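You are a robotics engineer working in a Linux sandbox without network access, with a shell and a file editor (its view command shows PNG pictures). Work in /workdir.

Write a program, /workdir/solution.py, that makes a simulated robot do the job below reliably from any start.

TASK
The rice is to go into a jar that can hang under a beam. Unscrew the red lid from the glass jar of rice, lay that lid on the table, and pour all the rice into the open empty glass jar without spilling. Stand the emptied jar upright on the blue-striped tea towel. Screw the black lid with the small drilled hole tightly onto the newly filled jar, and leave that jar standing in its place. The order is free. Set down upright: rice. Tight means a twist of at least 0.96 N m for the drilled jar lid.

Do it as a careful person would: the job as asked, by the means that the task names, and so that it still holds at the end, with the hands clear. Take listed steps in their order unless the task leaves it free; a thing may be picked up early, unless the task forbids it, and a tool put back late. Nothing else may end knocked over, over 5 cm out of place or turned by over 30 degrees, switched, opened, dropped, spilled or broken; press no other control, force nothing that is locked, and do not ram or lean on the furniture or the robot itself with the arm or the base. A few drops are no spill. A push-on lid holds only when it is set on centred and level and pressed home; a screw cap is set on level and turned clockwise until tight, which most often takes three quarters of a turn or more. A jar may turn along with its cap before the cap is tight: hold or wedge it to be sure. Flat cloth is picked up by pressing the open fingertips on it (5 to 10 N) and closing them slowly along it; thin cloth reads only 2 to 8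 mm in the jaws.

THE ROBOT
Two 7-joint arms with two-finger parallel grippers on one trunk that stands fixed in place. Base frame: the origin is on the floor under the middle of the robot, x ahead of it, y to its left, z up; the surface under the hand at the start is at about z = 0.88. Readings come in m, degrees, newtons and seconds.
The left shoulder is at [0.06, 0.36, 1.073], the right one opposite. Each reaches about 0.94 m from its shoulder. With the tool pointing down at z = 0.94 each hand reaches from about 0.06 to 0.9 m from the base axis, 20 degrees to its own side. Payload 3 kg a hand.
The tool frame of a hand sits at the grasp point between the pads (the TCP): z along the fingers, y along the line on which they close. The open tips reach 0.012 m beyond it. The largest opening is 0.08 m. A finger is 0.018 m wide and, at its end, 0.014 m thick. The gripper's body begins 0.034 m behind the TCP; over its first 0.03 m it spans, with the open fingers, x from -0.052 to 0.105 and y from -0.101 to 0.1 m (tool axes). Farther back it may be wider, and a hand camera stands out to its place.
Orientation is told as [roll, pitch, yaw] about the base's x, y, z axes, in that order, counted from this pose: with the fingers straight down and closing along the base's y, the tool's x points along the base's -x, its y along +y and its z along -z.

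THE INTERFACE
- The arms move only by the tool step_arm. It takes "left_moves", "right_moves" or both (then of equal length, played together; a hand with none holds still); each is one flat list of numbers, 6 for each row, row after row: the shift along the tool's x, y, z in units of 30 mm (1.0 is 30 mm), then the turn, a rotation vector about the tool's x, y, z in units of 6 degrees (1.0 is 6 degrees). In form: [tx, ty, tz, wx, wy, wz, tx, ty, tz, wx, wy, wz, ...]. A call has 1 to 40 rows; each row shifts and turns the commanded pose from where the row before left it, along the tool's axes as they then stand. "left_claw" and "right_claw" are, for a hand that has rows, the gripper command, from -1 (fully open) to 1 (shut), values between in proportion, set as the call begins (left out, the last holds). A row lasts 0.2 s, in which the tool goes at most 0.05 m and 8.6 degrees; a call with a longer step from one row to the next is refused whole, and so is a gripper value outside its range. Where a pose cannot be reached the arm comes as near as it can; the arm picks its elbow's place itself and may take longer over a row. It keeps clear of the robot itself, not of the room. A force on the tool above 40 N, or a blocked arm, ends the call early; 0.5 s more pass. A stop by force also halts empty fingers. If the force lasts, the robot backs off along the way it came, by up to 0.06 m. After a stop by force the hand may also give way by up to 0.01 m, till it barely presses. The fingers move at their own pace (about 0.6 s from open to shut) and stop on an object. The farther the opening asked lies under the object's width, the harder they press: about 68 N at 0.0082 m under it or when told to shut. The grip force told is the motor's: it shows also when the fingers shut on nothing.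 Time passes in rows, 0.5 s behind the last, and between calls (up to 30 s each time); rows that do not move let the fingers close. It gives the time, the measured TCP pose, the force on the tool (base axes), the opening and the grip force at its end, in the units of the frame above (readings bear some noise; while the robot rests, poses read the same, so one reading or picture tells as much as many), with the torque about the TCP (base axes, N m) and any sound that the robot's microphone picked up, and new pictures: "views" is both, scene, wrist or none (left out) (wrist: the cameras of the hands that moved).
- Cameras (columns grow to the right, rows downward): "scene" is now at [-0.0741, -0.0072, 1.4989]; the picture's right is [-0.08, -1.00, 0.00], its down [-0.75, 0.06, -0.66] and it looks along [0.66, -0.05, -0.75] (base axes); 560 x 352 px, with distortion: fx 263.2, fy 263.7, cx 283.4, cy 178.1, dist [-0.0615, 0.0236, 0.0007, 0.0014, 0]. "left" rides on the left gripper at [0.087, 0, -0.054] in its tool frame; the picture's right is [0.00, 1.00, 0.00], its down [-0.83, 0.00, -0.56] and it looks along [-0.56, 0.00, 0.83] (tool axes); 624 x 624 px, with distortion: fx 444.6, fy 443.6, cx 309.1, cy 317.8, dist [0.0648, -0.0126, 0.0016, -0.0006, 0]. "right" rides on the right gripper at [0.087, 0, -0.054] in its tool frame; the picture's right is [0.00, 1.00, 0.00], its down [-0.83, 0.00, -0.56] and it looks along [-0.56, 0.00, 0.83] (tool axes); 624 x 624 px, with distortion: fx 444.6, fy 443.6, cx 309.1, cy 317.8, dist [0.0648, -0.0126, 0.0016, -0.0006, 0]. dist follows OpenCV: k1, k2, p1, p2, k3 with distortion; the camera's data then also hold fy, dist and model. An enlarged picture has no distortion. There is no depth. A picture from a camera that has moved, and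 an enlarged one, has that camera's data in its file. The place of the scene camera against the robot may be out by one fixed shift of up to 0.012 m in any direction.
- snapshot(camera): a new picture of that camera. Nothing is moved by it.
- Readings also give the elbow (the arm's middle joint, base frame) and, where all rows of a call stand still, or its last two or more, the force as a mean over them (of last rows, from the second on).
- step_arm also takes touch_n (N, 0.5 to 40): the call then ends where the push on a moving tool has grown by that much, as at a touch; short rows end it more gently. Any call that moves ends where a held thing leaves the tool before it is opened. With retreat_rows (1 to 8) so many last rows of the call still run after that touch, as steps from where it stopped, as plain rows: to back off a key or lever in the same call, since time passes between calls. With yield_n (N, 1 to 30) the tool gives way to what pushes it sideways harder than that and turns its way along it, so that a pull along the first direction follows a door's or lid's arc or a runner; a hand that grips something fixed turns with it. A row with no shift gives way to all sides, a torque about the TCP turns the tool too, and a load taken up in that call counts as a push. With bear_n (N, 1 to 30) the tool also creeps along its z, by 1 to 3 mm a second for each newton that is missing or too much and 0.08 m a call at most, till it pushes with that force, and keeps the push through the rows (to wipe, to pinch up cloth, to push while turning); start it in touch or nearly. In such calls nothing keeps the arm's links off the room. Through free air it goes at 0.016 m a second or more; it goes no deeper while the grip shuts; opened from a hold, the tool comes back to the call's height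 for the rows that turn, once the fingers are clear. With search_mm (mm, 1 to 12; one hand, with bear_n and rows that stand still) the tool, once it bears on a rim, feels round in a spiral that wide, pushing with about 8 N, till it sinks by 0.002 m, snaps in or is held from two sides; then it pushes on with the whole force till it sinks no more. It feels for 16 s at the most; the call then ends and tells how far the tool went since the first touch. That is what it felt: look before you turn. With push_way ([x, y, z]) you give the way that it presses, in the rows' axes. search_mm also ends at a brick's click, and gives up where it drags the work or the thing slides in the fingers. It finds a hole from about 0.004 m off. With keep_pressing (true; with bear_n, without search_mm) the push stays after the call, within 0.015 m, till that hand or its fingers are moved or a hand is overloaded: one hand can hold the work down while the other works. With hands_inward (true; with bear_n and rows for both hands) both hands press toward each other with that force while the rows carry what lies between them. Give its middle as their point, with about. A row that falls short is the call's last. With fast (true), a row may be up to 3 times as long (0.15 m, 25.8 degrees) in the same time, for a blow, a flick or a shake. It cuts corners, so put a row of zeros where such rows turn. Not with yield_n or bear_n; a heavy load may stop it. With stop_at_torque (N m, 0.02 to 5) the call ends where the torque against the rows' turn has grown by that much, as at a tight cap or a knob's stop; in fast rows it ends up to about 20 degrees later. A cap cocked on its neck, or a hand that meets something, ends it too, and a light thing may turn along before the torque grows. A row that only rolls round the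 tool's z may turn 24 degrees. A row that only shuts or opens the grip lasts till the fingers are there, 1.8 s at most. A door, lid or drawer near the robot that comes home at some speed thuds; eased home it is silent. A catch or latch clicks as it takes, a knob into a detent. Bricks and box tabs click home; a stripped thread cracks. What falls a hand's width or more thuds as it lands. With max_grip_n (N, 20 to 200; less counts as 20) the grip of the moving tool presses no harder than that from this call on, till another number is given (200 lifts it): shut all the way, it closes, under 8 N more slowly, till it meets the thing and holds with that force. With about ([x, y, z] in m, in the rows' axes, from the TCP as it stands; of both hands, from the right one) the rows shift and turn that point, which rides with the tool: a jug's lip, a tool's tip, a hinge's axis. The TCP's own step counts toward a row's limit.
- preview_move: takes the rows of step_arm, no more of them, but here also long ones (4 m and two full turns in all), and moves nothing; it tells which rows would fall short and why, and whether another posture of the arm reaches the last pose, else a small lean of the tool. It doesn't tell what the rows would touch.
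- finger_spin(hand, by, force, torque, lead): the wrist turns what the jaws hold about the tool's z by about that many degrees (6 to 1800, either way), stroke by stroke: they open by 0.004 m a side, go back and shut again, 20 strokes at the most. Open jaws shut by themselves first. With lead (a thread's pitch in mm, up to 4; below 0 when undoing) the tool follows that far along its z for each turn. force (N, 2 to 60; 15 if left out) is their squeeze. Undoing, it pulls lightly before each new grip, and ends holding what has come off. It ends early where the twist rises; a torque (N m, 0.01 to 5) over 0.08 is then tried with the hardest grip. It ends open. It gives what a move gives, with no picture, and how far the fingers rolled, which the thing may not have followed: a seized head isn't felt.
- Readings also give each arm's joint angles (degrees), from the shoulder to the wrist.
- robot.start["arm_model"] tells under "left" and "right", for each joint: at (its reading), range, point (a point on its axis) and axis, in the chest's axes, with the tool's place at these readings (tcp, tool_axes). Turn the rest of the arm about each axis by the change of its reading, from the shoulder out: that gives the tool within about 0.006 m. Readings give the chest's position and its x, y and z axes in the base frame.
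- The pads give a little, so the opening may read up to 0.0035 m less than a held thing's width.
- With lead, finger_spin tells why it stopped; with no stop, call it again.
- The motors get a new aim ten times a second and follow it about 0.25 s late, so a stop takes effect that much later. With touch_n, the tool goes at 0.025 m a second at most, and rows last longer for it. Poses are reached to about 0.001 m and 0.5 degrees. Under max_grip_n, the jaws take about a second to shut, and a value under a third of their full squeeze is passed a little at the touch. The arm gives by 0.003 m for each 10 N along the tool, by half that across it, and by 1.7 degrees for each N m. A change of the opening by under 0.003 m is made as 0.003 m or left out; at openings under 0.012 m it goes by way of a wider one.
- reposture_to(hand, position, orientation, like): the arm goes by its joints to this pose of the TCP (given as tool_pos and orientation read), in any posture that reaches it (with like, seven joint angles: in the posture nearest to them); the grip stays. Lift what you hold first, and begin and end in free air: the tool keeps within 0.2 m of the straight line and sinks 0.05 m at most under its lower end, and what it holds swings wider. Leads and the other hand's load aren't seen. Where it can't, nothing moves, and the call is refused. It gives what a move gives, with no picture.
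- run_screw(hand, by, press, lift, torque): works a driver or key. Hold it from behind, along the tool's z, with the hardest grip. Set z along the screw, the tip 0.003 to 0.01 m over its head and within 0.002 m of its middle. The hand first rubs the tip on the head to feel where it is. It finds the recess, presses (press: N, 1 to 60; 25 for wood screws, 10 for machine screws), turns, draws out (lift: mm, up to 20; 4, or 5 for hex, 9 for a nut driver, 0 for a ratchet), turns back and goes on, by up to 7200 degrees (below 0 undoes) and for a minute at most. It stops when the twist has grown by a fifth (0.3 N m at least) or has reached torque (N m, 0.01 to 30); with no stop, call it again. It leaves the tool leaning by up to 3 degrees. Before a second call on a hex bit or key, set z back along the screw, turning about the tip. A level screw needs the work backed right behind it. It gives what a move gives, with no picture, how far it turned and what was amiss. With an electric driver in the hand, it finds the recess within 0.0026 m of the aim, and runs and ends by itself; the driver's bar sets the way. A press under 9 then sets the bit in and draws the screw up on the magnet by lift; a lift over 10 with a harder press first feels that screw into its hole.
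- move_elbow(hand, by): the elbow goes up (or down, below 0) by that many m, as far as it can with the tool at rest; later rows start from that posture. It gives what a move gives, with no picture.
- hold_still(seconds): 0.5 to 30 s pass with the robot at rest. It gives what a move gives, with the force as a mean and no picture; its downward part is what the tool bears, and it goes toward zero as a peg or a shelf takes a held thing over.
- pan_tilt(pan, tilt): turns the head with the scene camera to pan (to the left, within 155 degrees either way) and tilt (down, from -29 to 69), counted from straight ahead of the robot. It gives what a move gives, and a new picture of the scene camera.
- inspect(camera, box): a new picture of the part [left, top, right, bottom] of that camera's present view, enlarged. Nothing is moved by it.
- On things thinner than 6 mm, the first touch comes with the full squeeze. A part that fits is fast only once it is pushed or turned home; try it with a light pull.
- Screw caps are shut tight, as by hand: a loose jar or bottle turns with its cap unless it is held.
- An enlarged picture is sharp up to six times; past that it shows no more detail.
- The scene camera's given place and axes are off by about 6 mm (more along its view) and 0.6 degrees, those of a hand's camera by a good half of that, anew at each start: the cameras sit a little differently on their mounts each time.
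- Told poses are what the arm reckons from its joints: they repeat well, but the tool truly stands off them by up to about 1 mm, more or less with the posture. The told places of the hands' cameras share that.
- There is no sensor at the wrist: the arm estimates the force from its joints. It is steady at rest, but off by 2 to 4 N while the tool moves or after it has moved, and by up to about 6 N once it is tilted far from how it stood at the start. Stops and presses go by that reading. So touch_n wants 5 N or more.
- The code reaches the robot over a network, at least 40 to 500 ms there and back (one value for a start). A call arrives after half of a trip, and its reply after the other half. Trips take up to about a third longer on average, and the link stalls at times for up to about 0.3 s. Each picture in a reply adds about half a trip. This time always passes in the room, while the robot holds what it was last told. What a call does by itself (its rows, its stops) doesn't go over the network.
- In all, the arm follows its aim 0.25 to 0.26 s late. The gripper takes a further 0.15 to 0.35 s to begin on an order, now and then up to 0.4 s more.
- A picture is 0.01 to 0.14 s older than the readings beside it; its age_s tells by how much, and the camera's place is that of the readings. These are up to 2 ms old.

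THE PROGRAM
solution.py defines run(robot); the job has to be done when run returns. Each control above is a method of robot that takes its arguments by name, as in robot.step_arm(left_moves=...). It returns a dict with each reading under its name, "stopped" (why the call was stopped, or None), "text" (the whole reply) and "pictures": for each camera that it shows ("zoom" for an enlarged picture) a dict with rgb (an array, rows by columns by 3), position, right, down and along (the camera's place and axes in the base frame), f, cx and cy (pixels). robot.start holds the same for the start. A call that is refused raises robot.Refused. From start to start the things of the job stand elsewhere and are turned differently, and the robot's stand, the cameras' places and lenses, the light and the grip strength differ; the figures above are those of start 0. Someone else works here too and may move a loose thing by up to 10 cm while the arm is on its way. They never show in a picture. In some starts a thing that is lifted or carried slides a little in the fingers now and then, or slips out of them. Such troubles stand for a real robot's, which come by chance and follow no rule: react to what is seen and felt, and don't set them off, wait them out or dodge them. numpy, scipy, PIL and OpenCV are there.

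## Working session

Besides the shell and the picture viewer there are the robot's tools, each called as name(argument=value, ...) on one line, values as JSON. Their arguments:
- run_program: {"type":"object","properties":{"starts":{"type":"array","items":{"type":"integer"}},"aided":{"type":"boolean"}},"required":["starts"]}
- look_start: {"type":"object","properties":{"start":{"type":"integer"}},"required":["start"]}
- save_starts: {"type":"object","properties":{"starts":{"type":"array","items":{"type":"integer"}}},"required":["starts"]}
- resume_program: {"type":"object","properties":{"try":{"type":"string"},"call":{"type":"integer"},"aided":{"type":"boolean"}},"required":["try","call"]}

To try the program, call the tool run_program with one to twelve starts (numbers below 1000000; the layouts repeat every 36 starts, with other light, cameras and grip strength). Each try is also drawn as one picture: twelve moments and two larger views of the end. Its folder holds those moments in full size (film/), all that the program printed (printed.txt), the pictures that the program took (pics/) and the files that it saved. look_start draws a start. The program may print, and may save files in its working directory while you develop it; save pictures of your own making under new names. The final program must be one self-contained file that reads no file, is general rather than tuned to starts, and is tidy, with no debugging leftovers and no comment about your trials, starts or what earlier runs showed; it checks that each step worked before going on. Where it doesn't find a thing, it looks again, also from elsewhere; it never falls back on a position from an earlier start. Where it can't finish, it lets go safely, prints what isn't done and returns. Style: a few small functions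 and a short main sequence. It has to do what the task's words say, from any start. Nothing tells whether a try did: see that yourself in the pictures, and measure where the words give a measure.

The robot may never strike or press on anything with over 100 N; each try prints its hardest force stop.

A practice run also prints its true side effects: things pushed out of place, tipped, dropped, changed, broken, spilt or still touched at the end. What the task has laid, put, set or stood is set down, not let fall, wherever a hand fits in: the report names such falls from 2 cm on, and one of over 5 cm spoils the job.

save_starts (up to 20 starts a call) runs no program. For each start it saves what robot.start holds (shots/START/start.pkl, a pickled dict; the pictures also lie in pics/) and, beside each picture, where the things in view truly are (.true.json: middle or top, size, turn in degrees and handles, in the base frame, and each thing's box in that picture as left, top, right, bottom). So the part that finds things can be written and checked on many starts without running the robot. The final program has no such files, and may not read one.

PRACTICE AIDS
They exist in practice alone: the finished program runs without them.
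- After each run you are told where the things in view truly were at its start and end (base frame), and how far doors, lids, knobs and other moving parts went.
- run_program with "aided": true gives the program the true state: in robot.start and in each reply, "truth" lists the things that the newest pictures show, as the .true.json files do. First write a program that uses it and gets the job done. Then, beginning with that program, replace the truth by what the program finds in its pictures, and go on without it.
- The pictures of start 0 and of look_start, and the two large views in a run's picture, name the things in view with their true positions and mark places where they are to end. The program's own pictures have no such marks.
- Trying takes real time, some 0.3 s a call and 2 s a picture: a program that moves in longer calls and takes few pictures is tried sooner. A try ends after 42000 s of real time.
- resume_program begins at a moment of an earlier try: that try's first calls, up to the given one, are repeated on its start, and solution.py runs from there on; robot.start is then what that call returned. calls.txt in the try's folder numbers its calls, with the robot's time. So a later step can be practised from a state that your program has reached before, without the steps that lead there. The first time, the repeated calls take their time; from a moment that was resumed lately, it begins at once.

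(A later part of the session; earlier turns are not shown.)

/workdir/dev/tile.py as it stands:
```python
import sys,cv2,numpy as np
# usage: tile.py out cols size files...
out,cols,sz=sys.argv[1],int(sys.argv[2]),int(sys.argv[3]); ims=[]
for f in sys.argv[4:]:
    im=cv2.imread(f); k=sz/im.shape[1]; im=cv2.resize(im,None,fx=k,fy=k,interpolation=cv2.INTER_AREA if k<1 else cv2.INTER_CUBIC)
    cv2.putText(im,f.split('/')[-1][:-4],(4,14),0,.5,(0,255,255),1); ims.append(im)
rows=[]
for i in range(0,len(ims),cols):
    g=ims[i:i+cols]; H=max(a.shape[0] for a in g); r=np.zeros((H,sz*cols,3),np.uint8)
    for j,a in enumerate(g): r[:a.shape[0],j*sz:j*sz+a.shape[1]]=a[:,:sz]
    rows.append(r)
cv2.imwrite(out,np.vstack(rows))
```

run_program(starts=[36,39,45,54,62,71], aided=true)

```text
start 36: the program ran to its end; ended at 12 s after 8 calls; force stops 0; side effects: none; picture: runs/011_start36/film.png
truly, at the start (base frame, m): rice jar middle [0.339, -0.392, 0.942], turned 103.0 degrees; jam jar middle [0.226, -0.087, 0.942], turned -48.0 degrees; tea towel middle [0.672, 0.149, 0.881], its own corners [[0.488, 0.279, 0.882], [0.486, 0.036, 0.881], [0.847, 0.027, 0.882], [0.85, 0.27, 0.882]], 100% lying open; drill driver chuck middle [0.613, -0.555, 1.098], turned to 0.0 degrees (shut 0.0, open 360.0); gear slider middle [0.564, -0.641, 1.133], slid to 0.0 (shut 0.0, open 0.01); drill driver direction switch middle [0.567, -0.626, 1.062], slid to 0.004 (shut -0.004, open 0.004); drill driver trigger middle [0.58, -0.613, 1.043], slid to -0.0 (shut 0.0, open 0.009); drill driver middle [0.56, -0.636, 1.017], turned 55.0 degrees; jar lid middle [0.339, -0.392, 1.001], turned 103.0 degrees; wood screw middle [0.503, -0.45, 0.887], turned -29.0 degrees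; wood screw middle [0.514, -0.45, 0.887], turned 16.0 degrees; wood screw middle [0.528, -0.451, 0.887], turned -19.0 degrees; wood screw middle [0.546, -0.449, 0.887], turned 166.0 degrees; screw tin middle [0.53, -0.45, 0.888], turned -90.0 degrees; wood screw middle [0.557, -0.451, 0.887], turned -149.0 degrees; drill driver battery release middle [0.602, -0.574, 0.91], turned to -0.0 degrees (shut 0.0, open 10.0)
truly, at the end (base frame, m): rice jar middle [0.339, -0.392, 0.942], turned 103.0 degrees; jam jar middle [0.226, -0.087, 0.942], turned -48.0 degrees; tea towel middle [0.672, 0.149, 0.881], its own corners [[0.488, 0.279, 0.882], [0.486, 0.036, 0.881], [0.847, 0.027, 0.882], [0.85, 0.27, 0.882]], 100% lying open; gear slider middle [0.564, -0.641, 1.133], slid to 0.0 (shut 0.0, open 0.01); drill driver direction switch middle [0.567, -0.626, 1.062], slid to 0.004 (shut -0.004, open 0.004); drill driver middle [0.56, -0.636, 1.017], turned 55.0 degrees; drill driver trigger middle [0.58, -0.613, 1.043], slid to -0.0 (shut 0.0, open 0.009); drill driver chuck middle [0.613, -0.555, 1.098], turned to 0.0 degrees (shut 0.0, open 360.0); jar lid middle [0.339, -0.392, 1.001], turned 103.0 degrees
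truly, parts that move: drill driver chuck turns from 0 (shut) to 360 (open) degrees: 0 at the start, 0 to 0 on the way, 0 at the end; gear slider slides from 0 (shut) to 10 (open) mm: 0 at the start, 0 to 0 on the way, 0 at the end; drill driver direction switch slides from -4 (shut) to 4 (open) mm: 4 at the start, 4 to 4 on the way, 4 at the end; drill driver trigger slides from 0 (shut) to 9 (open) mm: -0 at the start, -0 to -0 on the way, -0 at the end; drill driver battery release turns from 0 (shut) to 10 (open) degrees: -0 at the start, -0 to -0 on the way, -0 at the end
asked [-50. -30.   0. 112.   0.  98. -70.]
repost t 3.6 left [0.2972, 0.6436, 1.3161] [0.0, -0.3, -20.0] F [2.4, -1.2, 1.4] T [0.27, 0.29, -0.06] w 0.0799 0.0 q [-50.2, -30.1, -0.1, 112.2, 0.2, 97.9, -70.2]
asked [-50. -30.   0. 112.   0.  98. -70.]
repost t 6.3 right [0.2975, -0.6437, 1.3164] [-0.2, -0.1, 20.0] F [-0.2, 0.5, 1.5] T [-0.01, 0.03, 0.0] w 0.0799 0.0 q [-50.8, -30.2, 0.5, 112.1, 0.3, 97.8, -70.4]

start 39: the program ran to its end; ended at 10 s after 8 calls; force stops 0; side effects: none; picture: runs/011_start39/film.png
truly, at the start (base frame, m): rice jar middle [0.701, -0.281, 0.942], turned 102.0 degrees; jam jar middle [0.662, -0.106, 0.942], turned 85.0 degrees; tea towel middle [0.617, 0.404, 0.881], its own corners [[0.396, 0.366, 0.882], [0.566, 0.192, 0.881], [0.827, 0.441, 0.882], [0.657, 0.615, 0.882]], 100% lying open; jar lid middle [0.701, -0.281, 1.001], turned 102.0 degrees
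truly, at the end (base frame, m): rice jar middle [0.701, -0.281, 0.942], turned 102.0 degrees; jam jar middle [0.662, -0.106, 0.942], turned 85.0 degrees; tea towel middle [0.617, 0.404, 0.881], its own corners [[0.396, 0.366, 0.882], [0.566, 0.192, 0.881], [0.827, 0.441, 0.882], [0.657, 0.615, 0.882]], 100% lying open
asked [-50. -30.   0. 112.   0.  98. -70.]
repost t 3.0 left [0.2977, 0.6443, 1.3164] [-0.3, 0.0, -20.0] F [0.4, 1.8, -0.1] T [-0.3, -0.01, -0.03] w 0.08 0.0 q [-50.6, -29.7, 0.3, 111.7, 0.2, 98.3, -70.2]
asked [-50. -30.   0. 112.   0.  98. -70.]
repost t 5.9 right [0.2978, -0.6434, 1.3164] [-0.1, -0.2, 19.9] F [0.3, 0.1, -1.4] T [-0.03, 0.18, 0.05] w 0.08 0.1 q [-50.6, -30.1, 0.4, 112.1, 0.3, 97.9, -70.1]

start 45: the program ran to its end; ended at 9 s after 8 calls; force stops 0; side effects: none; picture: runs/011_start45/film.png
truly, at the start (base frame, m): rice jar middle [0.396, -0.384, 0.942], turned 161.0 degrees; jam jar middle [0.505, 0.024, 0.942], turned 62.0 degrees; tea towel middle [0.772, 0.199, 0.881], its own corners [[0.588, 0.329, 0.882], [0.586, 0.086, 0.881], [0.947, 0.077, 0.882], [0.95, 0.32, 0.882]], 100% lying open; jar lid middle [0.396, -0.384, 1.001], turned 161.0 degrees; drilled jar lid middle [0.44, 0.14, 0.885], turned -90.0 degrees; drill driver chuck middle [0.713, -0.505, 1.098], turned to 0.0 degrees (shut 0.0, open 360.0); gear slider middle [0.664, -0.591, 1.133], slid to 0.0 (shut 0.0, open 0.01)
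truly, at the end (base frame, m): rice jar middle [0.396, -0.384, 0.942], turned 161.0 degrees; jam jar middle [0.505, 0.024, 0.942], turned 62.0 degrees; tea towel middle [0.772, 0.199, 0.881], its own corners [[0.588, 0.329, 0.882], [0.586, 0.086, 0.881], [0.947, 0.077, 0.882], [0.95, 0.32, 0.882]], 100% lying open; gear slider middle [0.664, -0.591, 1.133], slid to 0.0 (shut 0.0, open 0.01); jar lid middle [0.396, -0.384, 1.001], turned 161.0 degrees
truly, parts that move: drill driver chuck turns from 0 (shut) to 360 (open) degrees: 0 at the start, 0 to 0 on the way, 0 at the end; gear slider slides from 0 (shut) to 10 (open) mm: 0 at the start, 0 to 0 on the way, 0 at the end
asked [-50. -30.   0. 112.   0.  98. -70.]
repost t 3.2 left [0.2976, 0.6434, 1.3162] [0.1, 0.2, -20.1] F [1.5, 0.1, -0.2] T [0.15, 0.2, 0.1] w 0.08 0.1 q [-50.8, -30.1, 0.6, 112.0, 0.1, 98.0, -70.3]
asked [-50. -30.   0. 112.   0.  98. -70.]
repost t 5.8 right [0.2975, -0.6435, 1.3165] [0.1, -0.2, 19.9] F [-0.1, 0.3, -0.2] T [-0.18, -0.04, -0.02] w 0.08 0.0 q [-50.4, -30.0, 0.2, 111.9, 0.3, 98.1, -70.1]

start 54: the program ran to its end; ended at 10 s after 8 calls; force stops 0; side effects: none; picture: runs/011_start54/film.png
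truly, at the start (base frame, m): rice jar middle [0.682, -0.052, 0.942], turned -68.0 degrees; jam jar middle [0.754, -0.274, 0.942], turned -151.0 degrees; tea towel middle [0.758, 0.333, 0.881], its own corners [[0.537, 0.295, 0.882], [0.707, 0.122, 0.881], [0.969, 0.371, 0.882], [0.799, 0.544, 0.882]], 100% lying open; jar lid middle [0.682, -0.052, 1.001], turned -68.0 degrees
truly, at the end (base frame, m): rice jar middle [0.682, -0.052, 0.942], turned -68.0 degrees; jam jar middle [0.754, -0.274, 0.942], turned -151.0 degrees; tea towel middle [0.758, 0.333, 0.881], its own corners [[0.537, 0.295, 0.882], [0.707, 0.122, 0.881], [0.969, 0.371, 0.882], [0.799, 0.544, 0.882]], 100% lying open
asked [-50. -30.   0. 112.   0.  98. -70.]
repost t 3.1 left [0.2974, 0.6443, 1.3156] [-0.2, 0.0, -20.1] F [1.7, -3.0, -0.3] T [0.07, 0.1, 0.08] w 0.0799 0.0 q [-50.8, -29.8, 0.4, 111.8, 0.2, 98.2, -70.5]
asked [-50. -30.   0. 112.   0.  98. -70.]
repost t 6.1 right [0.298, -0.6432, 1.3162] [-0.1, 0.1, 20.0] F [0.4, 0.2, -1.5] T [0.04, -0.11, -0.16] w 0.0799 0.0 q [-50.3, -30.1, 0.3, 112.0, 0.1, 98.0, -70.1]

start 62: the program ran to its end; ended at 11 s after 8 calls; force stops 0; side effects: none; picture: runs/011_start62/film.png
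truly, at the start (base frame, m): rice jar middle [0.252, -0.206, 0.942], turned -98.0 degrees; jam jar middle [0.382, 0.126, 0.942], turned -112.0 degrees; tea towel middle [0.672, 0.299, 0.881], its own corners [[0.488, 0.429, 0.882], [0.486, 0.186, 0.881], [0.847, 0.177, 0.882], [0.85, 0.42, 0.882]], 100% lying open; jar lid middle [0.252, -0.206, 1.001], turned -98.0 degrees; drilled jar lid middle [0.34, 0.24, 0.885], turned -90.0 degrees
truly, at the end (base frame, m): rice jar middle [0.252, -0.206, 0.942], turned -98.0 degrees; jam jar middle [0.382, 0.126, 0.942], turned -112.0 degrees; tea towel middle [0.672, 0.299, 0.881], its own corners [[0.488, 0.429, 0.882], [0.486, 0.186, 0.881], [0.847, 0.177, 0.882], [0.85, 0.42, 0.882]], 100% lying open; gear slider middle [0.564, -0.491, 1.133], slid to 0.0 (shut 0.0, open 0.01); clear hose middle [0.457, -0.916, 1.063]; drill driver direction switch middle [0.567, -0.476, 1.062], slid to 0.004 (shut -0.004, open 0.004); drill driver middle [0.56, -0.486, 1.017], turned 55.0 degrees; drill driver trigger middle [0.58, -0.463, 1.043], slid to -0.0 (shut 0.0, open 0.009)
truly, parts that move: gear slider slides from 0 (shut) to 10 (open) mm: 0 at the start, 0 to 0 on the way, 0 at the end; drill driver direction switch slides from -4 (shut) to 4 (open) mm: 4 at the start, 4 to 4 on the way, 4 at the end; drill driver trigger slides from 0 (shut) to 9 (open) mm: -0 at the start, -0 to -0 on the way, -0 at the end
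asked [-50. -30.   0. 112.   0.  98. -70.]
repost t 2.6 left [0.2974, 0.6437, 1.3164] [0.1, -0.2, -20.1] F [0.0, 0.0, 0.9] T [0.06, -0.01, 0.04] w 0.0801 0.0 q [-50.5, -30.1, 0.2, 112.0, 0.3, 97.9, -70.4]
asked [-50. -30.   0. 112.   0.  98. -70.]
repost t 6.1 right [0.2977, -0.6435, 1.3163] [0.1, -0.2, 19.9] F [1.4, 0.3, -1.5] T [0.03, 0.05, 0.15] w 0.0801 0.0 q [-50.5, -30.0, 0.2, 111.9, 0.3, 98.1, -70.2]

start 71: the program ran to its end; ended at 10 s after 8 calls; force stops 0; side effects: none; picture: runs/011_start71/film.png
truly, at the start (base frame, m): rice jar middle [0.232, 0.044, 0.942], turned -164.0 degrees; jam jar middle [0.44, 0.068, 0.942], turned 80.0 degrees; tea towel middle [0.672, 0.2, 0.881], its own corners [[0.488, 0.329, 0.882], [0.486, 0.086, 0.881], [0.847, 0.077, 0.882], [0.85, 0.32, 0.882]], 100% lying open; jar lid middle [0.232, 0.044, 1.001], turned -164.0 degrees
truly, at the end (base frame, m): rice jar middle [0.232, 0.044, 0.942], turned -164.0 degrees; jam jar middle [0.44, 0.068, 0.942], turned 80.0 degrees; tea towel middle [0.672, 0.2, 0.881], its own corners [[0.488, 0.329, 0.882], [0.486, 0.086, 0.881], [0.847, 0.077, 0.882], [0.85, 0.32, 0.882]], 100% lying open; gear slider middle [0.564, -0.59, 1.133], slid to 0.0 (shut 0.0, open 0.01); drill driver direction switch middle [0.568, -0.576, 1.062], slid to 0.004 (shut -0.004, open 0.004); drill driver middle [0.56, -0.586, 1.017], turned 55.0 degrees; drill driver trigger middle [0.58, -0.563, 1.043], slid to -0.0 (shut 0.0, open 0.009); drill driver chuck middle [0.613, -0.505, 1.098], turned to 0.0 degrees (shut 0.0, open 360.0)
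truly, parts that move: drill driver chuck turns from 0 (shut) to 360 (open) degrees: 0 at the start, 0 to 0 on the way, 0 at the end; gear slider slides from 0 (shut) to 10 (open) mm: 0 at the start, 0 to 0 on the way, 0 at the end; drill driver direction switch slides from -4 (shut) to 4 (open) mm: 4 at the start, 4 to 4 on the way, 4 at the end; drill driver trigger slides from 0 (shut) to 9 (open) mm: -0 at the start, -0 to -0 on the way, -0 at the end
asked [-50. -30.   0. 112.   0.  98. -70.]
repost t 2.6 left [0.2979, 0.6441, 1.3162] [-0.2, 0.1, -20.2] F [1.4, -1.4, 0.5] T [-0.02, -0.1, -0.08] w 0.0801 0.0 q [-50.5, -29.8, 0.3, 111.7, 0.2, 98.2, -70.4]
asked [-50. -30.   0. 112.   0.  98. -70.]
repost t 6.0 right [0.2977, -0.6435, 1.316] [0.1, -0.2, 20.3] F [1.6, 1.8, 0.3] T [-0.23, 0.19, -0.03] w 0.0801 0.1 q [-50.3, -30.0, 0.1, 112.0, 0.3, 98.0, -70.4]
```

```bash
cd /workdir; ls runs/011_start36; python3 dev/tile.py dev/v.png 6 300 $(for s in 36 45 54 71; do ls runs/011_start$s/pics/*.png | grep -v /000_; done)
```

```text
calls.txt
film
film.png
pics
printed.txt
solution.py
survey.pkl
```

View /workdir/dev/v.png

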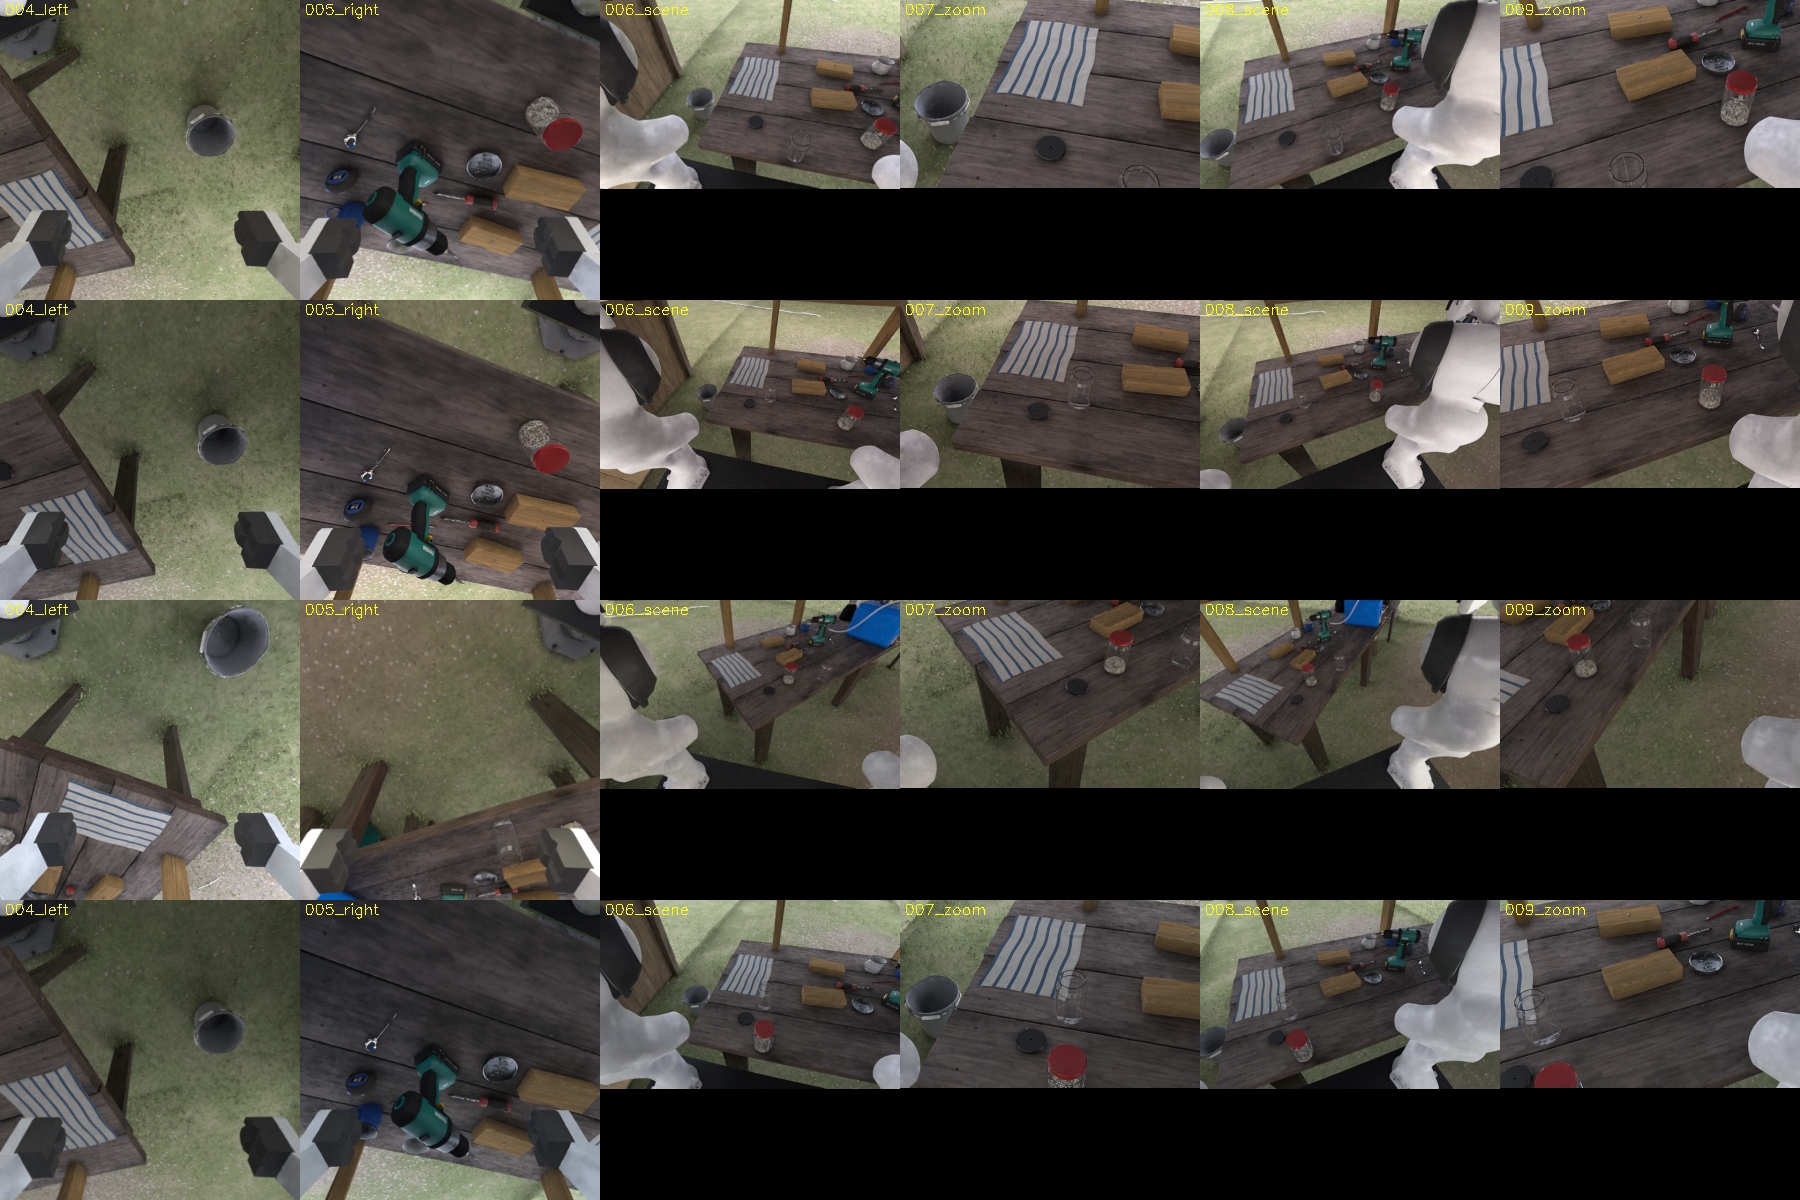

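```bash
cd /workdir; cat > dev/data.py <<'E'
import pickle,json,glob,numpy as np,cv2,os
def load(f):
    p=json.load(open(f[:-4]+'.json')); p={k:(np.array(v,float) if isinstance(v,list) else v) for k,v in p.items()}
    p['rgb']=cv2.imread(f)[:,:,::-1].copy(); p['file']=f; return p
def layout(s):
    T={}
    for c in ('scene','left','right'):
        for t in json.load(open(f'/workdir/shots/{s%36}/pics/000_{c}.true.json'))['things']: T[t['name']]=t
    tw=np.array(T['tea towel']['centre'][:2]); oc=np.array(T['tea towel']['own_corners'])[:,:2]
    a=0 if abs(oc[0][0]-oc[1][0])<.02 else np.pi/4
    R=np.array([[np.cos(a),-np.sin(a)],[np.sin(a),np.cos(a)]])
    tf=lambda p:tw+(np.array(p)-[.672,.2])@R.T
    return dict(rice=np.array(T['rice jar']['centre'][:2]),jam=np.array(T['jam jar']['centre'][:2]),lid=tf([.34,.14]),towel=tw,corners=oc,tf=tf,ang=a)
E
cat > dev/t5.py <<'E'
exec(open('dev/data.py').read())
def project(p,X):
    d=np.asarray(X,float)-p['position']; z=np.maximum(d@p['along'],1e-3); x=d@p['right']/z; y=d@p['down']/z
    k1,k2,p1,p2,_=p.get('dist',np.zeros(5)); r=np.minimum(x*x+y*y,3); k=1+k1*r+k2*r*r
    return np.stack([p['cx']+p['f']*(x*k+2*p1*x*y+p2*(r+2*x*x)),p['cy']+p.get('fy',p['f'])*(y*k+p1*(r+2*y*y)+2*p2*x*y)],-1).astype(np.float32)
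X,Y=np.meshgrid(np.arange(1.2,.1,-.004),np.arange(.7,-1,-.004),indexing='ij'); G=np.stack([X,Y,X*0+.88],-1)
rows=[]
for s in (36,54,71):
    L=layout(s); near=np.min([np.linalg.norm(G[...,:2]-L[k],axis=-1) for k in('rice','jam','lid')],0)<.12
    row=[]
    for n in ('006_scene','008_scene','005_right'):
        p=load(f'runs/011_start{s}/pics/{n}.png'); uv=project(p,G); im=cv2.remap(cv2.medianBlur(p['rgb'],3),uv,None,1).astype(float); ok=im.sum(-1)>0
        lg=np.log(im+6); ref=np.median(lg[near&ok],0) if (near&ok).any() else np.median(lg[ok],0); d=lg-ref
        print(s,n,np.exp(ref).round())
        v=np.stack([d[...,0]-d[...,1],d[...,2]-d[...,1],d.mean(-1)/4],-1)
        row.append(np.clip(128+v*600,0,255).astype(np.uint8)[...,::-1])
        if n!='008_scene': row.append(im[...,::-1].astype(np.uint8))
    rows.append(np.hstack(row))
cv2.imwrite('dev/v.png',cv2.resize(np.vstack(rows),None,fx=.85,fy=.85))
E
python3 dev/t5.py
```

```text
36 006_scene [85. 77. 75.]
36 008_scene [86. 77. 76.]
36 005_right [73. 61. 60.]
54 006_scene [68. 60. 57.]
54 008_scene [67. 60. 57.]
54 005_right [89. 79. 75.]
71 006_scene [71. 64. 64.]
71 008_scene [69. 62. 62.]
71 005_right [67. 66. 64.]
```

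View /workdir/dev/v.png

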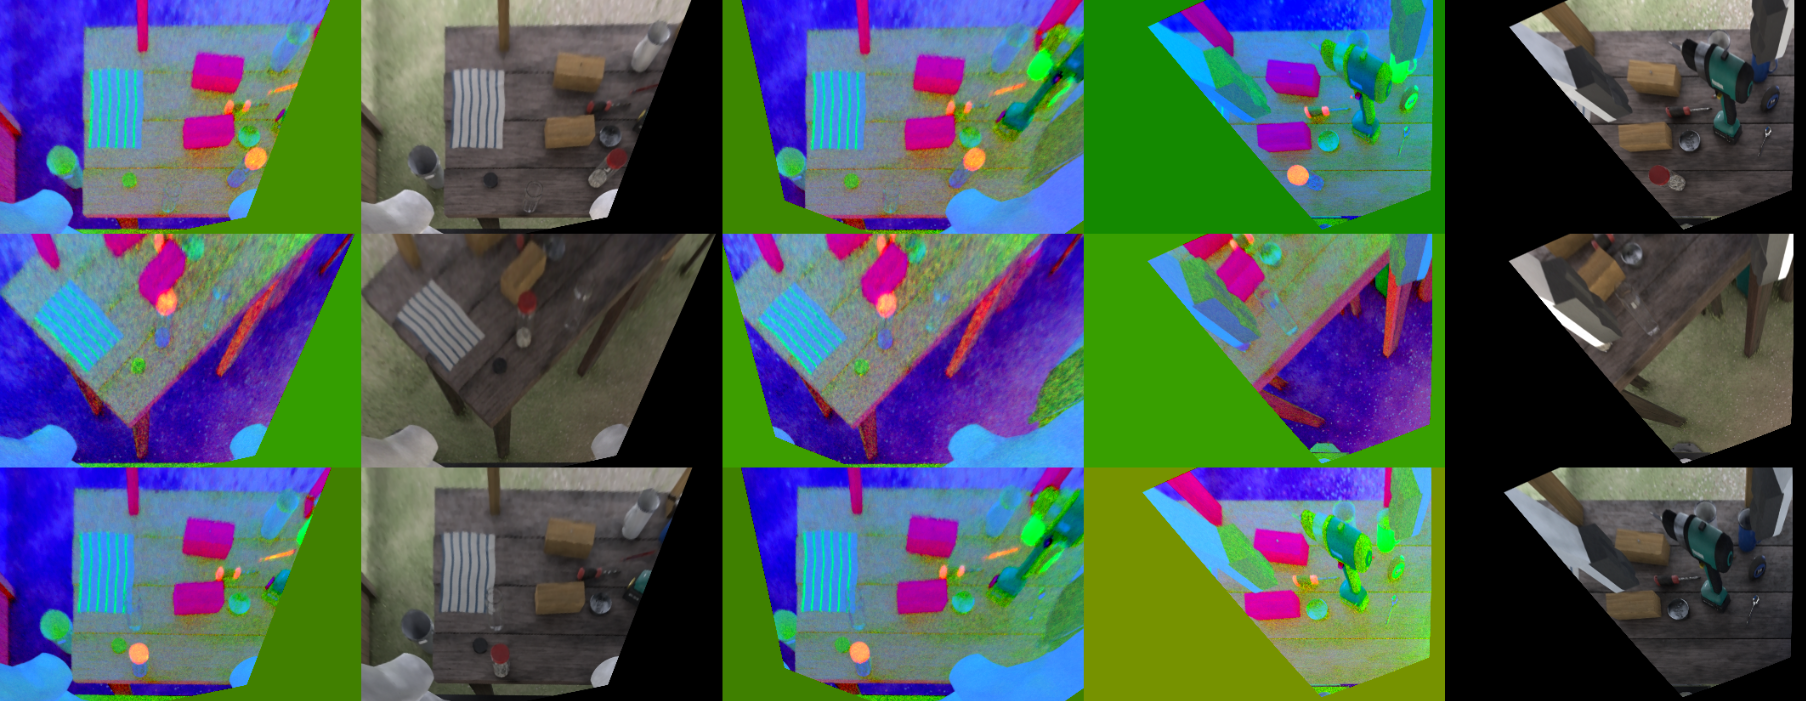

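```bash
cd /workdir; cat > dev/t6.py <<'E'
exec(open('dev/data.py').read())
exec(open('dev/t5.py').read().split('X,Y=')[0].split('\n',1)[1])
P='runs/003_start0/pics/'
out=[]
for f,c in ((P+'001_right.png',[.339,-.392,1.007]),(P+'006_left.png',[.226,-.087,1.005]),(P+'008_left.png',[.34,.09,.891]),('runs/010_start23/pics/119_left.png',[.355,.027,1.005])):
    p=load(f); g=np.arange(-.05,.05,.00025); X,Y=np.meshgrid(-g,-g,indexing='ij'); G=np.stack([X,Y,X*0],-1)+c
    im=cv2.remap(p['rgb'],project(p,G),None,cv2.INTER_CUBIC)[...,::-1]; im=np.clip(im*1.8,0,255).astype(np.uint8)
    for r in (.03,.035):
        for a in range(0,360,10): cv2.circle(im,(int(200+r/.00025*np.cos(np.radians(a))),int(200+r/.00025*np.sin(np.radians(a)))),0,(0,255,0),-1)
    cv2.circle(im,(200,200),1,(0,255,0),-1)
    out.append(im)
cv2.imwrite('dev/v.png',np.hstack(out))
E
python3 dev/t6.py
```

```text
(no output)
```

View /workdir/dev/v.png

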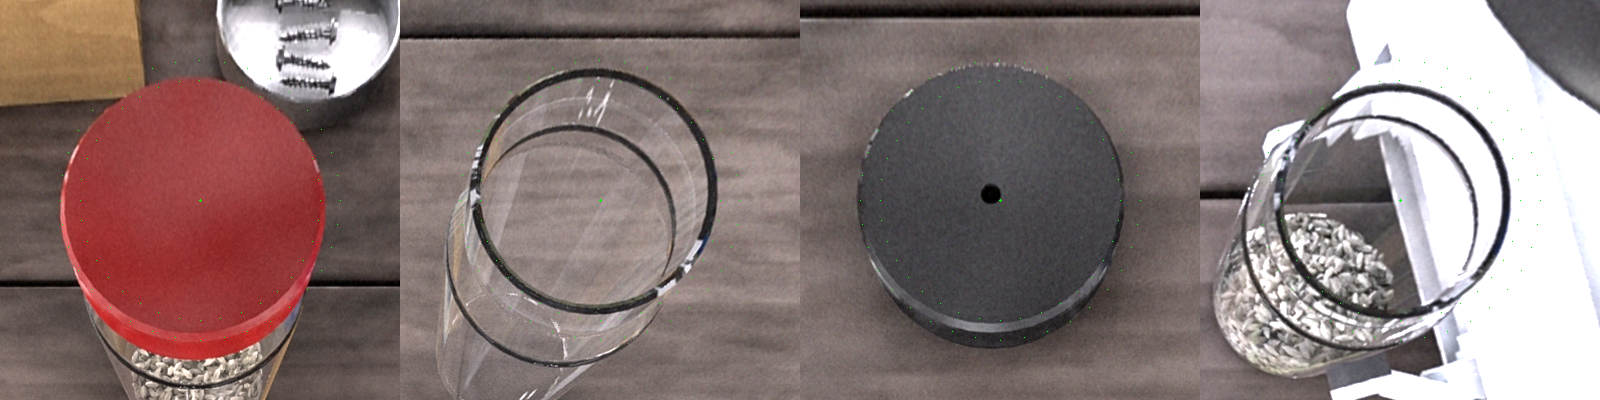

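```bash
cd /workdir && ls -la . dev runs && cat dev/lib0.py dev/kin0.py
```

```text
.:
total 40
drwxr-xr-x  7 agent agent 4096 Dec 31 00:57 .
drwxr-xr-x 22 root  root  4096 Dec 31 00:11 ..
drwxr-xr-x  2 agent agent 4096 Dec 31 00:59 dev
drwxr-xr-x  2 agent agent 4096 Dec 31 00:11 pics
drwxr-xr-x 16 agent agent 4096 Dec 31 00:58 runs
drwxr-xr-x 38 agent agent 4096 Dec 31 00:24 shots
-rw-r--r--  1 agent agent 5640 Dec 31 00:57 solution.py
drwxr-xr-x  3 agent agent 4096 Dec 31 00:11 start0

dev:
total 24976
drwxr-xr-x 2 agent agent    4096 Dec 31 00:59 .
drwxr-xr-x 7 agent agent    4096 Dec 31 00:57 ..
-rw-r--r-- 1 agent agent     817 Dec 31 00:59 data.py
-rw-r--r-- 1 agent agent    2219 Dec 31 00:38 kin0.py
-rw-r--r-- 1 agent agent    2645 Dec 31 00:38 lib0.py
-rw-r--r-- 1 agent agent 4044523 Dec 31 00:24 m0.png
-rw-r--r-- 1 agent agent 4078927 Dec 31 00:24 m12.png
-rw-r--r-- 1 agent agent 4015781 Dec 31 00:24 m18.png
-rw-r--r-- 1 agent agent 4117912 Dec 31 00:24 m24.png
-rw-r--r-- 1 agent agent 4311894 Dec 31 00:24 m30.png
-rw-r--r-- 1 agent agent 4014001 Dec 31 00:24 m6.png
-rw-r--r-- 1 agent agent     937 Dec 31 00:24 mont.py
-rw-r--r-- 1 agent agent     882 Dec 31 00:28 t1.py
-rw-r--r-- 1 agent agent    1466 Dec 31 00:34 t2.py
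-rw-r--r-- 1 agent agent     261 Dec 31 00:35 t3.py
-rw-r--r-- 1 agent agent     752 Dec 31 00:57 t4.py
-rw-r--r-- 1 agent agent    1310 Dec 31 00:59 t5.py
-rw-r--r-- 1 agent agent     811 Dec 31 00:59 t6.py
-rw-r--r-- 1 agent agent     623 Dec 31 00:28 tile.py
-rw-r--r-- 1 agent agent  926179 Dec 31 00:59 v.png

runs:
total 64
drwxr-xr-x 16 agent agent 4096 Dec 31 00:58 .
drwxr-xr-x  7 agent agent 4096 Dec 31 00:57 ..
drwxr-xr-x  4 agent agent 4096 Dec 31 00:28 003_start0
drwxr-xr-x  4 agent agent 4096 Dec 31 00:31 004_start19
drwxr-xr-x  4 agent agent 4096 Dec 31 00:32 005_start19
drwxr-xr-x  4 agent agent 4096 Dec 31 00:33 006_start6
drwxr-xr-x  4 agent agent 4096 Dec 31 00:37 007_start23
drwxr-xr-x  4 agent agent 4096 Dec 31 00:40 008_start23
drwxr-xr-x  4 agent agent 4096 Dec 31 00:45 009_start23
drwxr-xr-x  4 agent agent 4096 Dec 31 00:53 010_start23
drwxr-xr-x  4 agent agent 4096 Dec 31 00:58 011_start36
drwxr-xr-x  4 agent agent 4096 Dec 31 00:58 011_start39
drwxr-xr-x  4 agent agent 4096 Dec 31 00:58 011_start45
drwxr-xr-x  4 agent agent 4096 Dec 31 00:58 011_start54
drwxr-xr-x  4 agent agent 4096 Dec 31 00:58 011_start62
drwxr-xr-x  4 agent agent 4096 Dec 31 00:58 011_start71
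import warnings; warnings.simplefilter('ignore')
import numpy as np, cv2, pickle, time
from scipy.spatial.transform import Rotation as Rot
R0=np.diag([-1.,1.,-1.])
def unit(v): v=np.asarray(v,float); return v/np.linalg.norm(v)
def rot(axis,deg): return Rot.from_rotvec(unit(axis)*np.radians(deg)).as_matrix()
def ori2R(o): return Rot.from_euler('xyz',o,degrees=True).as_matrix()@R0
def R2ori(R): return Rot.from_matrix(R@R0.T).as_euler('xyz',degrees=True)
def down(yaw): return rot([0,0,1],yaw)@R0
def side(az,tilt=0):
    z=np.array([np.cos(np.radians(az)),np.sin(np.radians(az)),0]); x=np.array([0,0,1.]); y=np.cross(z,x)
    R=np.column_stack([x,y,z]); return R@rot([0,1,0],-tilt)
class Bot:
    def __init__(s,robot): s.r=robot; s.last=robot.start; s.cmd={h:s.pose(h) for h in ('left','right')}
    def call(s,name,**k):
        o=getattr(s.r,name)(**k)
        if 'left_tool_pos' in o: s.last=o
        return o
    def pose(s,h): return np.array(s.last[h+'_tool_pos']),ori2R(s.last[h+'_orientation'])
    def q(s,h): return np.array(s.last[h+'_joint angles'])
    def rows(s,h,path,step=.04,turn=8):
        p,R=s.cmd[h]; out=[]
        for p1,R1 in path:
            p1=np.array(p1,float)
            rv=Rot.from_matrix(R.T@R1).as_rotvec(degrees=True)
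            n=int(max(1,np.ceil(np.linalg.norm(p1-p)/step),np.ceil(np.linalg.norm(rv)/turn)))
            d=(p1-p)/n
            for i in range(n):
                out.append(list(R.T@d/.03)+list(rv/n/6)); R=R@Rot.from_rotvec(rv/n,degrees=True).as_matrix()
            p=p1
        return out
    def path(s,h,path,step=.04,turn=8,**k):
        rows=s.rows(h,path,step,turn)
        for i in range(0,len(rows),40):
            o=s.call('step_arm',**{h+'_moves':[float(x) for r in rows[i:i+40] for x in r]},**k)
            if o['stopped'] or 'out of reach' in o['text']: print('STOP',(o['stopped'] or o['text'][o['text'].find('out of reach'):][:200])[:130]); s.cmd[h]=s.pose(h); return o
        s.cmd[h]=(np.array(path[-1][0],float),path[-1][1])
        return o
    def go(s,h,p=None,R=None,**k):
        p0,R0_=s.cmd[h]
        return s.path(h,[(p0 if p is None else p,R0_ if R is None else R)],**k)
    def grip(s,h,c,n=5,**k): return s.call('step_arm',**{h+'_moves':[0.]*6*n,h+'_claw':c},**k)
    def show(s,h,tag=''):
        o=s.last; print(tag,'t',o['t'],h,o[h+'_tool_pos'],o[h+'_orientation'],'F',o[h+'_contact_force'],'T',o[h+'_wrist_torque'],'w',o[h+'_width'],o[h+'_grip_force'],'q',o[h+'_joint angles'])
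    def truth(s,name):
        return s.T[name]
def things(o):
    return {t['name']:t for t in o.get('truth',[])} if isinstance(o.get('truth'),list) else o.get('truth')
class Arm:
    def __init__(s,start,h):
        m=start['arm_model'][h]; c=np.array(start['chest position'])
        s.at=np.radians(m['at']); s.lim=np.radians(m['range']); s.pt=np.array(m['point'])+c
        s.ax=np.array([unit(a) for a in m['axis']]); s.tcp=np.array(m['tcp'])+c; s.R=np.array(m['tool_axes']).T
        s.K=[np.array([[0,-a[2],a[1]],[a[2],0,-a[0]],[-a[1],a[0],0]]) for a in s.ax]
    def fk(s,q):
        R=np.eye(3); t=np.zeros(3); P=[];A=[]
        for i in range(7):
            P.append(R@s.pt[i]+t); A.append(R@s.ax[i]); d=q[i]-s.at[i]
            Ri=np.eye(3)+np.sin(d)*s.K[i]+(1-np.cos(d))*s.K[i]@s.K[i]
            t=t+R@(s.pt[i]-Ri@s.pt[i]); R=R@Ri
        return R@s.tcp+t,R@s.R,np.array(P),np.array(A)
    def ik(s,p,R,q,it=100):
        q=np.array(q,float)
        for _ in range(it):
            p0,R0_,P,A=s.fk(q); e=np.r_[p-p0,.3*Rot.from_matrix(R@R0_.T).as_rotvec()]
            if np.abs(e).max()<2e-4: return q
            J=np.vstack([np.cross(A,p0-P).T,.3*A.T]); dq=J.T@np.linalg.solve(J@J.T+1e-4*np.eye(6),e)
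            q=np.clip(q+dq*min(1,.3/np.abs(dq).max()),s.lim[:,0],s.lim[:,1])
        return None
def best(A,p,R,n=30,seed=0):
    out=[]; rng=np.random.default_rng(seed)
    for i in range(n):
        q=A.ik(np.array(p),R,rng.uniform(A.lim[:,0],A.lim[:,1])*np.array([.6,.7,.6,1,1,1,1]))
        if q is None: continue
        _,_,P,_=A.fk(q)
        if P[3][2]<1.15 or P[4][2]<p[2]+.05: continue
        out.append((np.degrees(np.minimum(q-A.lim[:,0],A.lim[:,1]-q).min()),np.degrees(q).round(1)))
    out.sort(key=lambda a:-a[0]); return out[:1]
def repost(b,h,p,R,q=None):
    A=Arm(b.r.start,h)
    if q is None: q=best(A,p,R)[0][1]
    o=b.call('reposture_to',hand=h,position=[float(x) for x in p],orientation=[float(x) for x in R2ori(R)],like=[float(x) for x in q]); b.cmd[h]=(np.array(p),R); print('asked',q); b.show(h,'repost'); txt(o)
def txt(o):
    t=[l for l in o['text'].split('\n') if not l.startswith(('left_','right_','chest','head','truth','t:','left joints','right joints'))]
    if t: print(t)
def tr(o,*names):
    for t in o.get('truth',[]):
        if t['name'] in names: print('   ',{k:v for k,v in t.items() if k not in('size','box','foot_top_z')})
```

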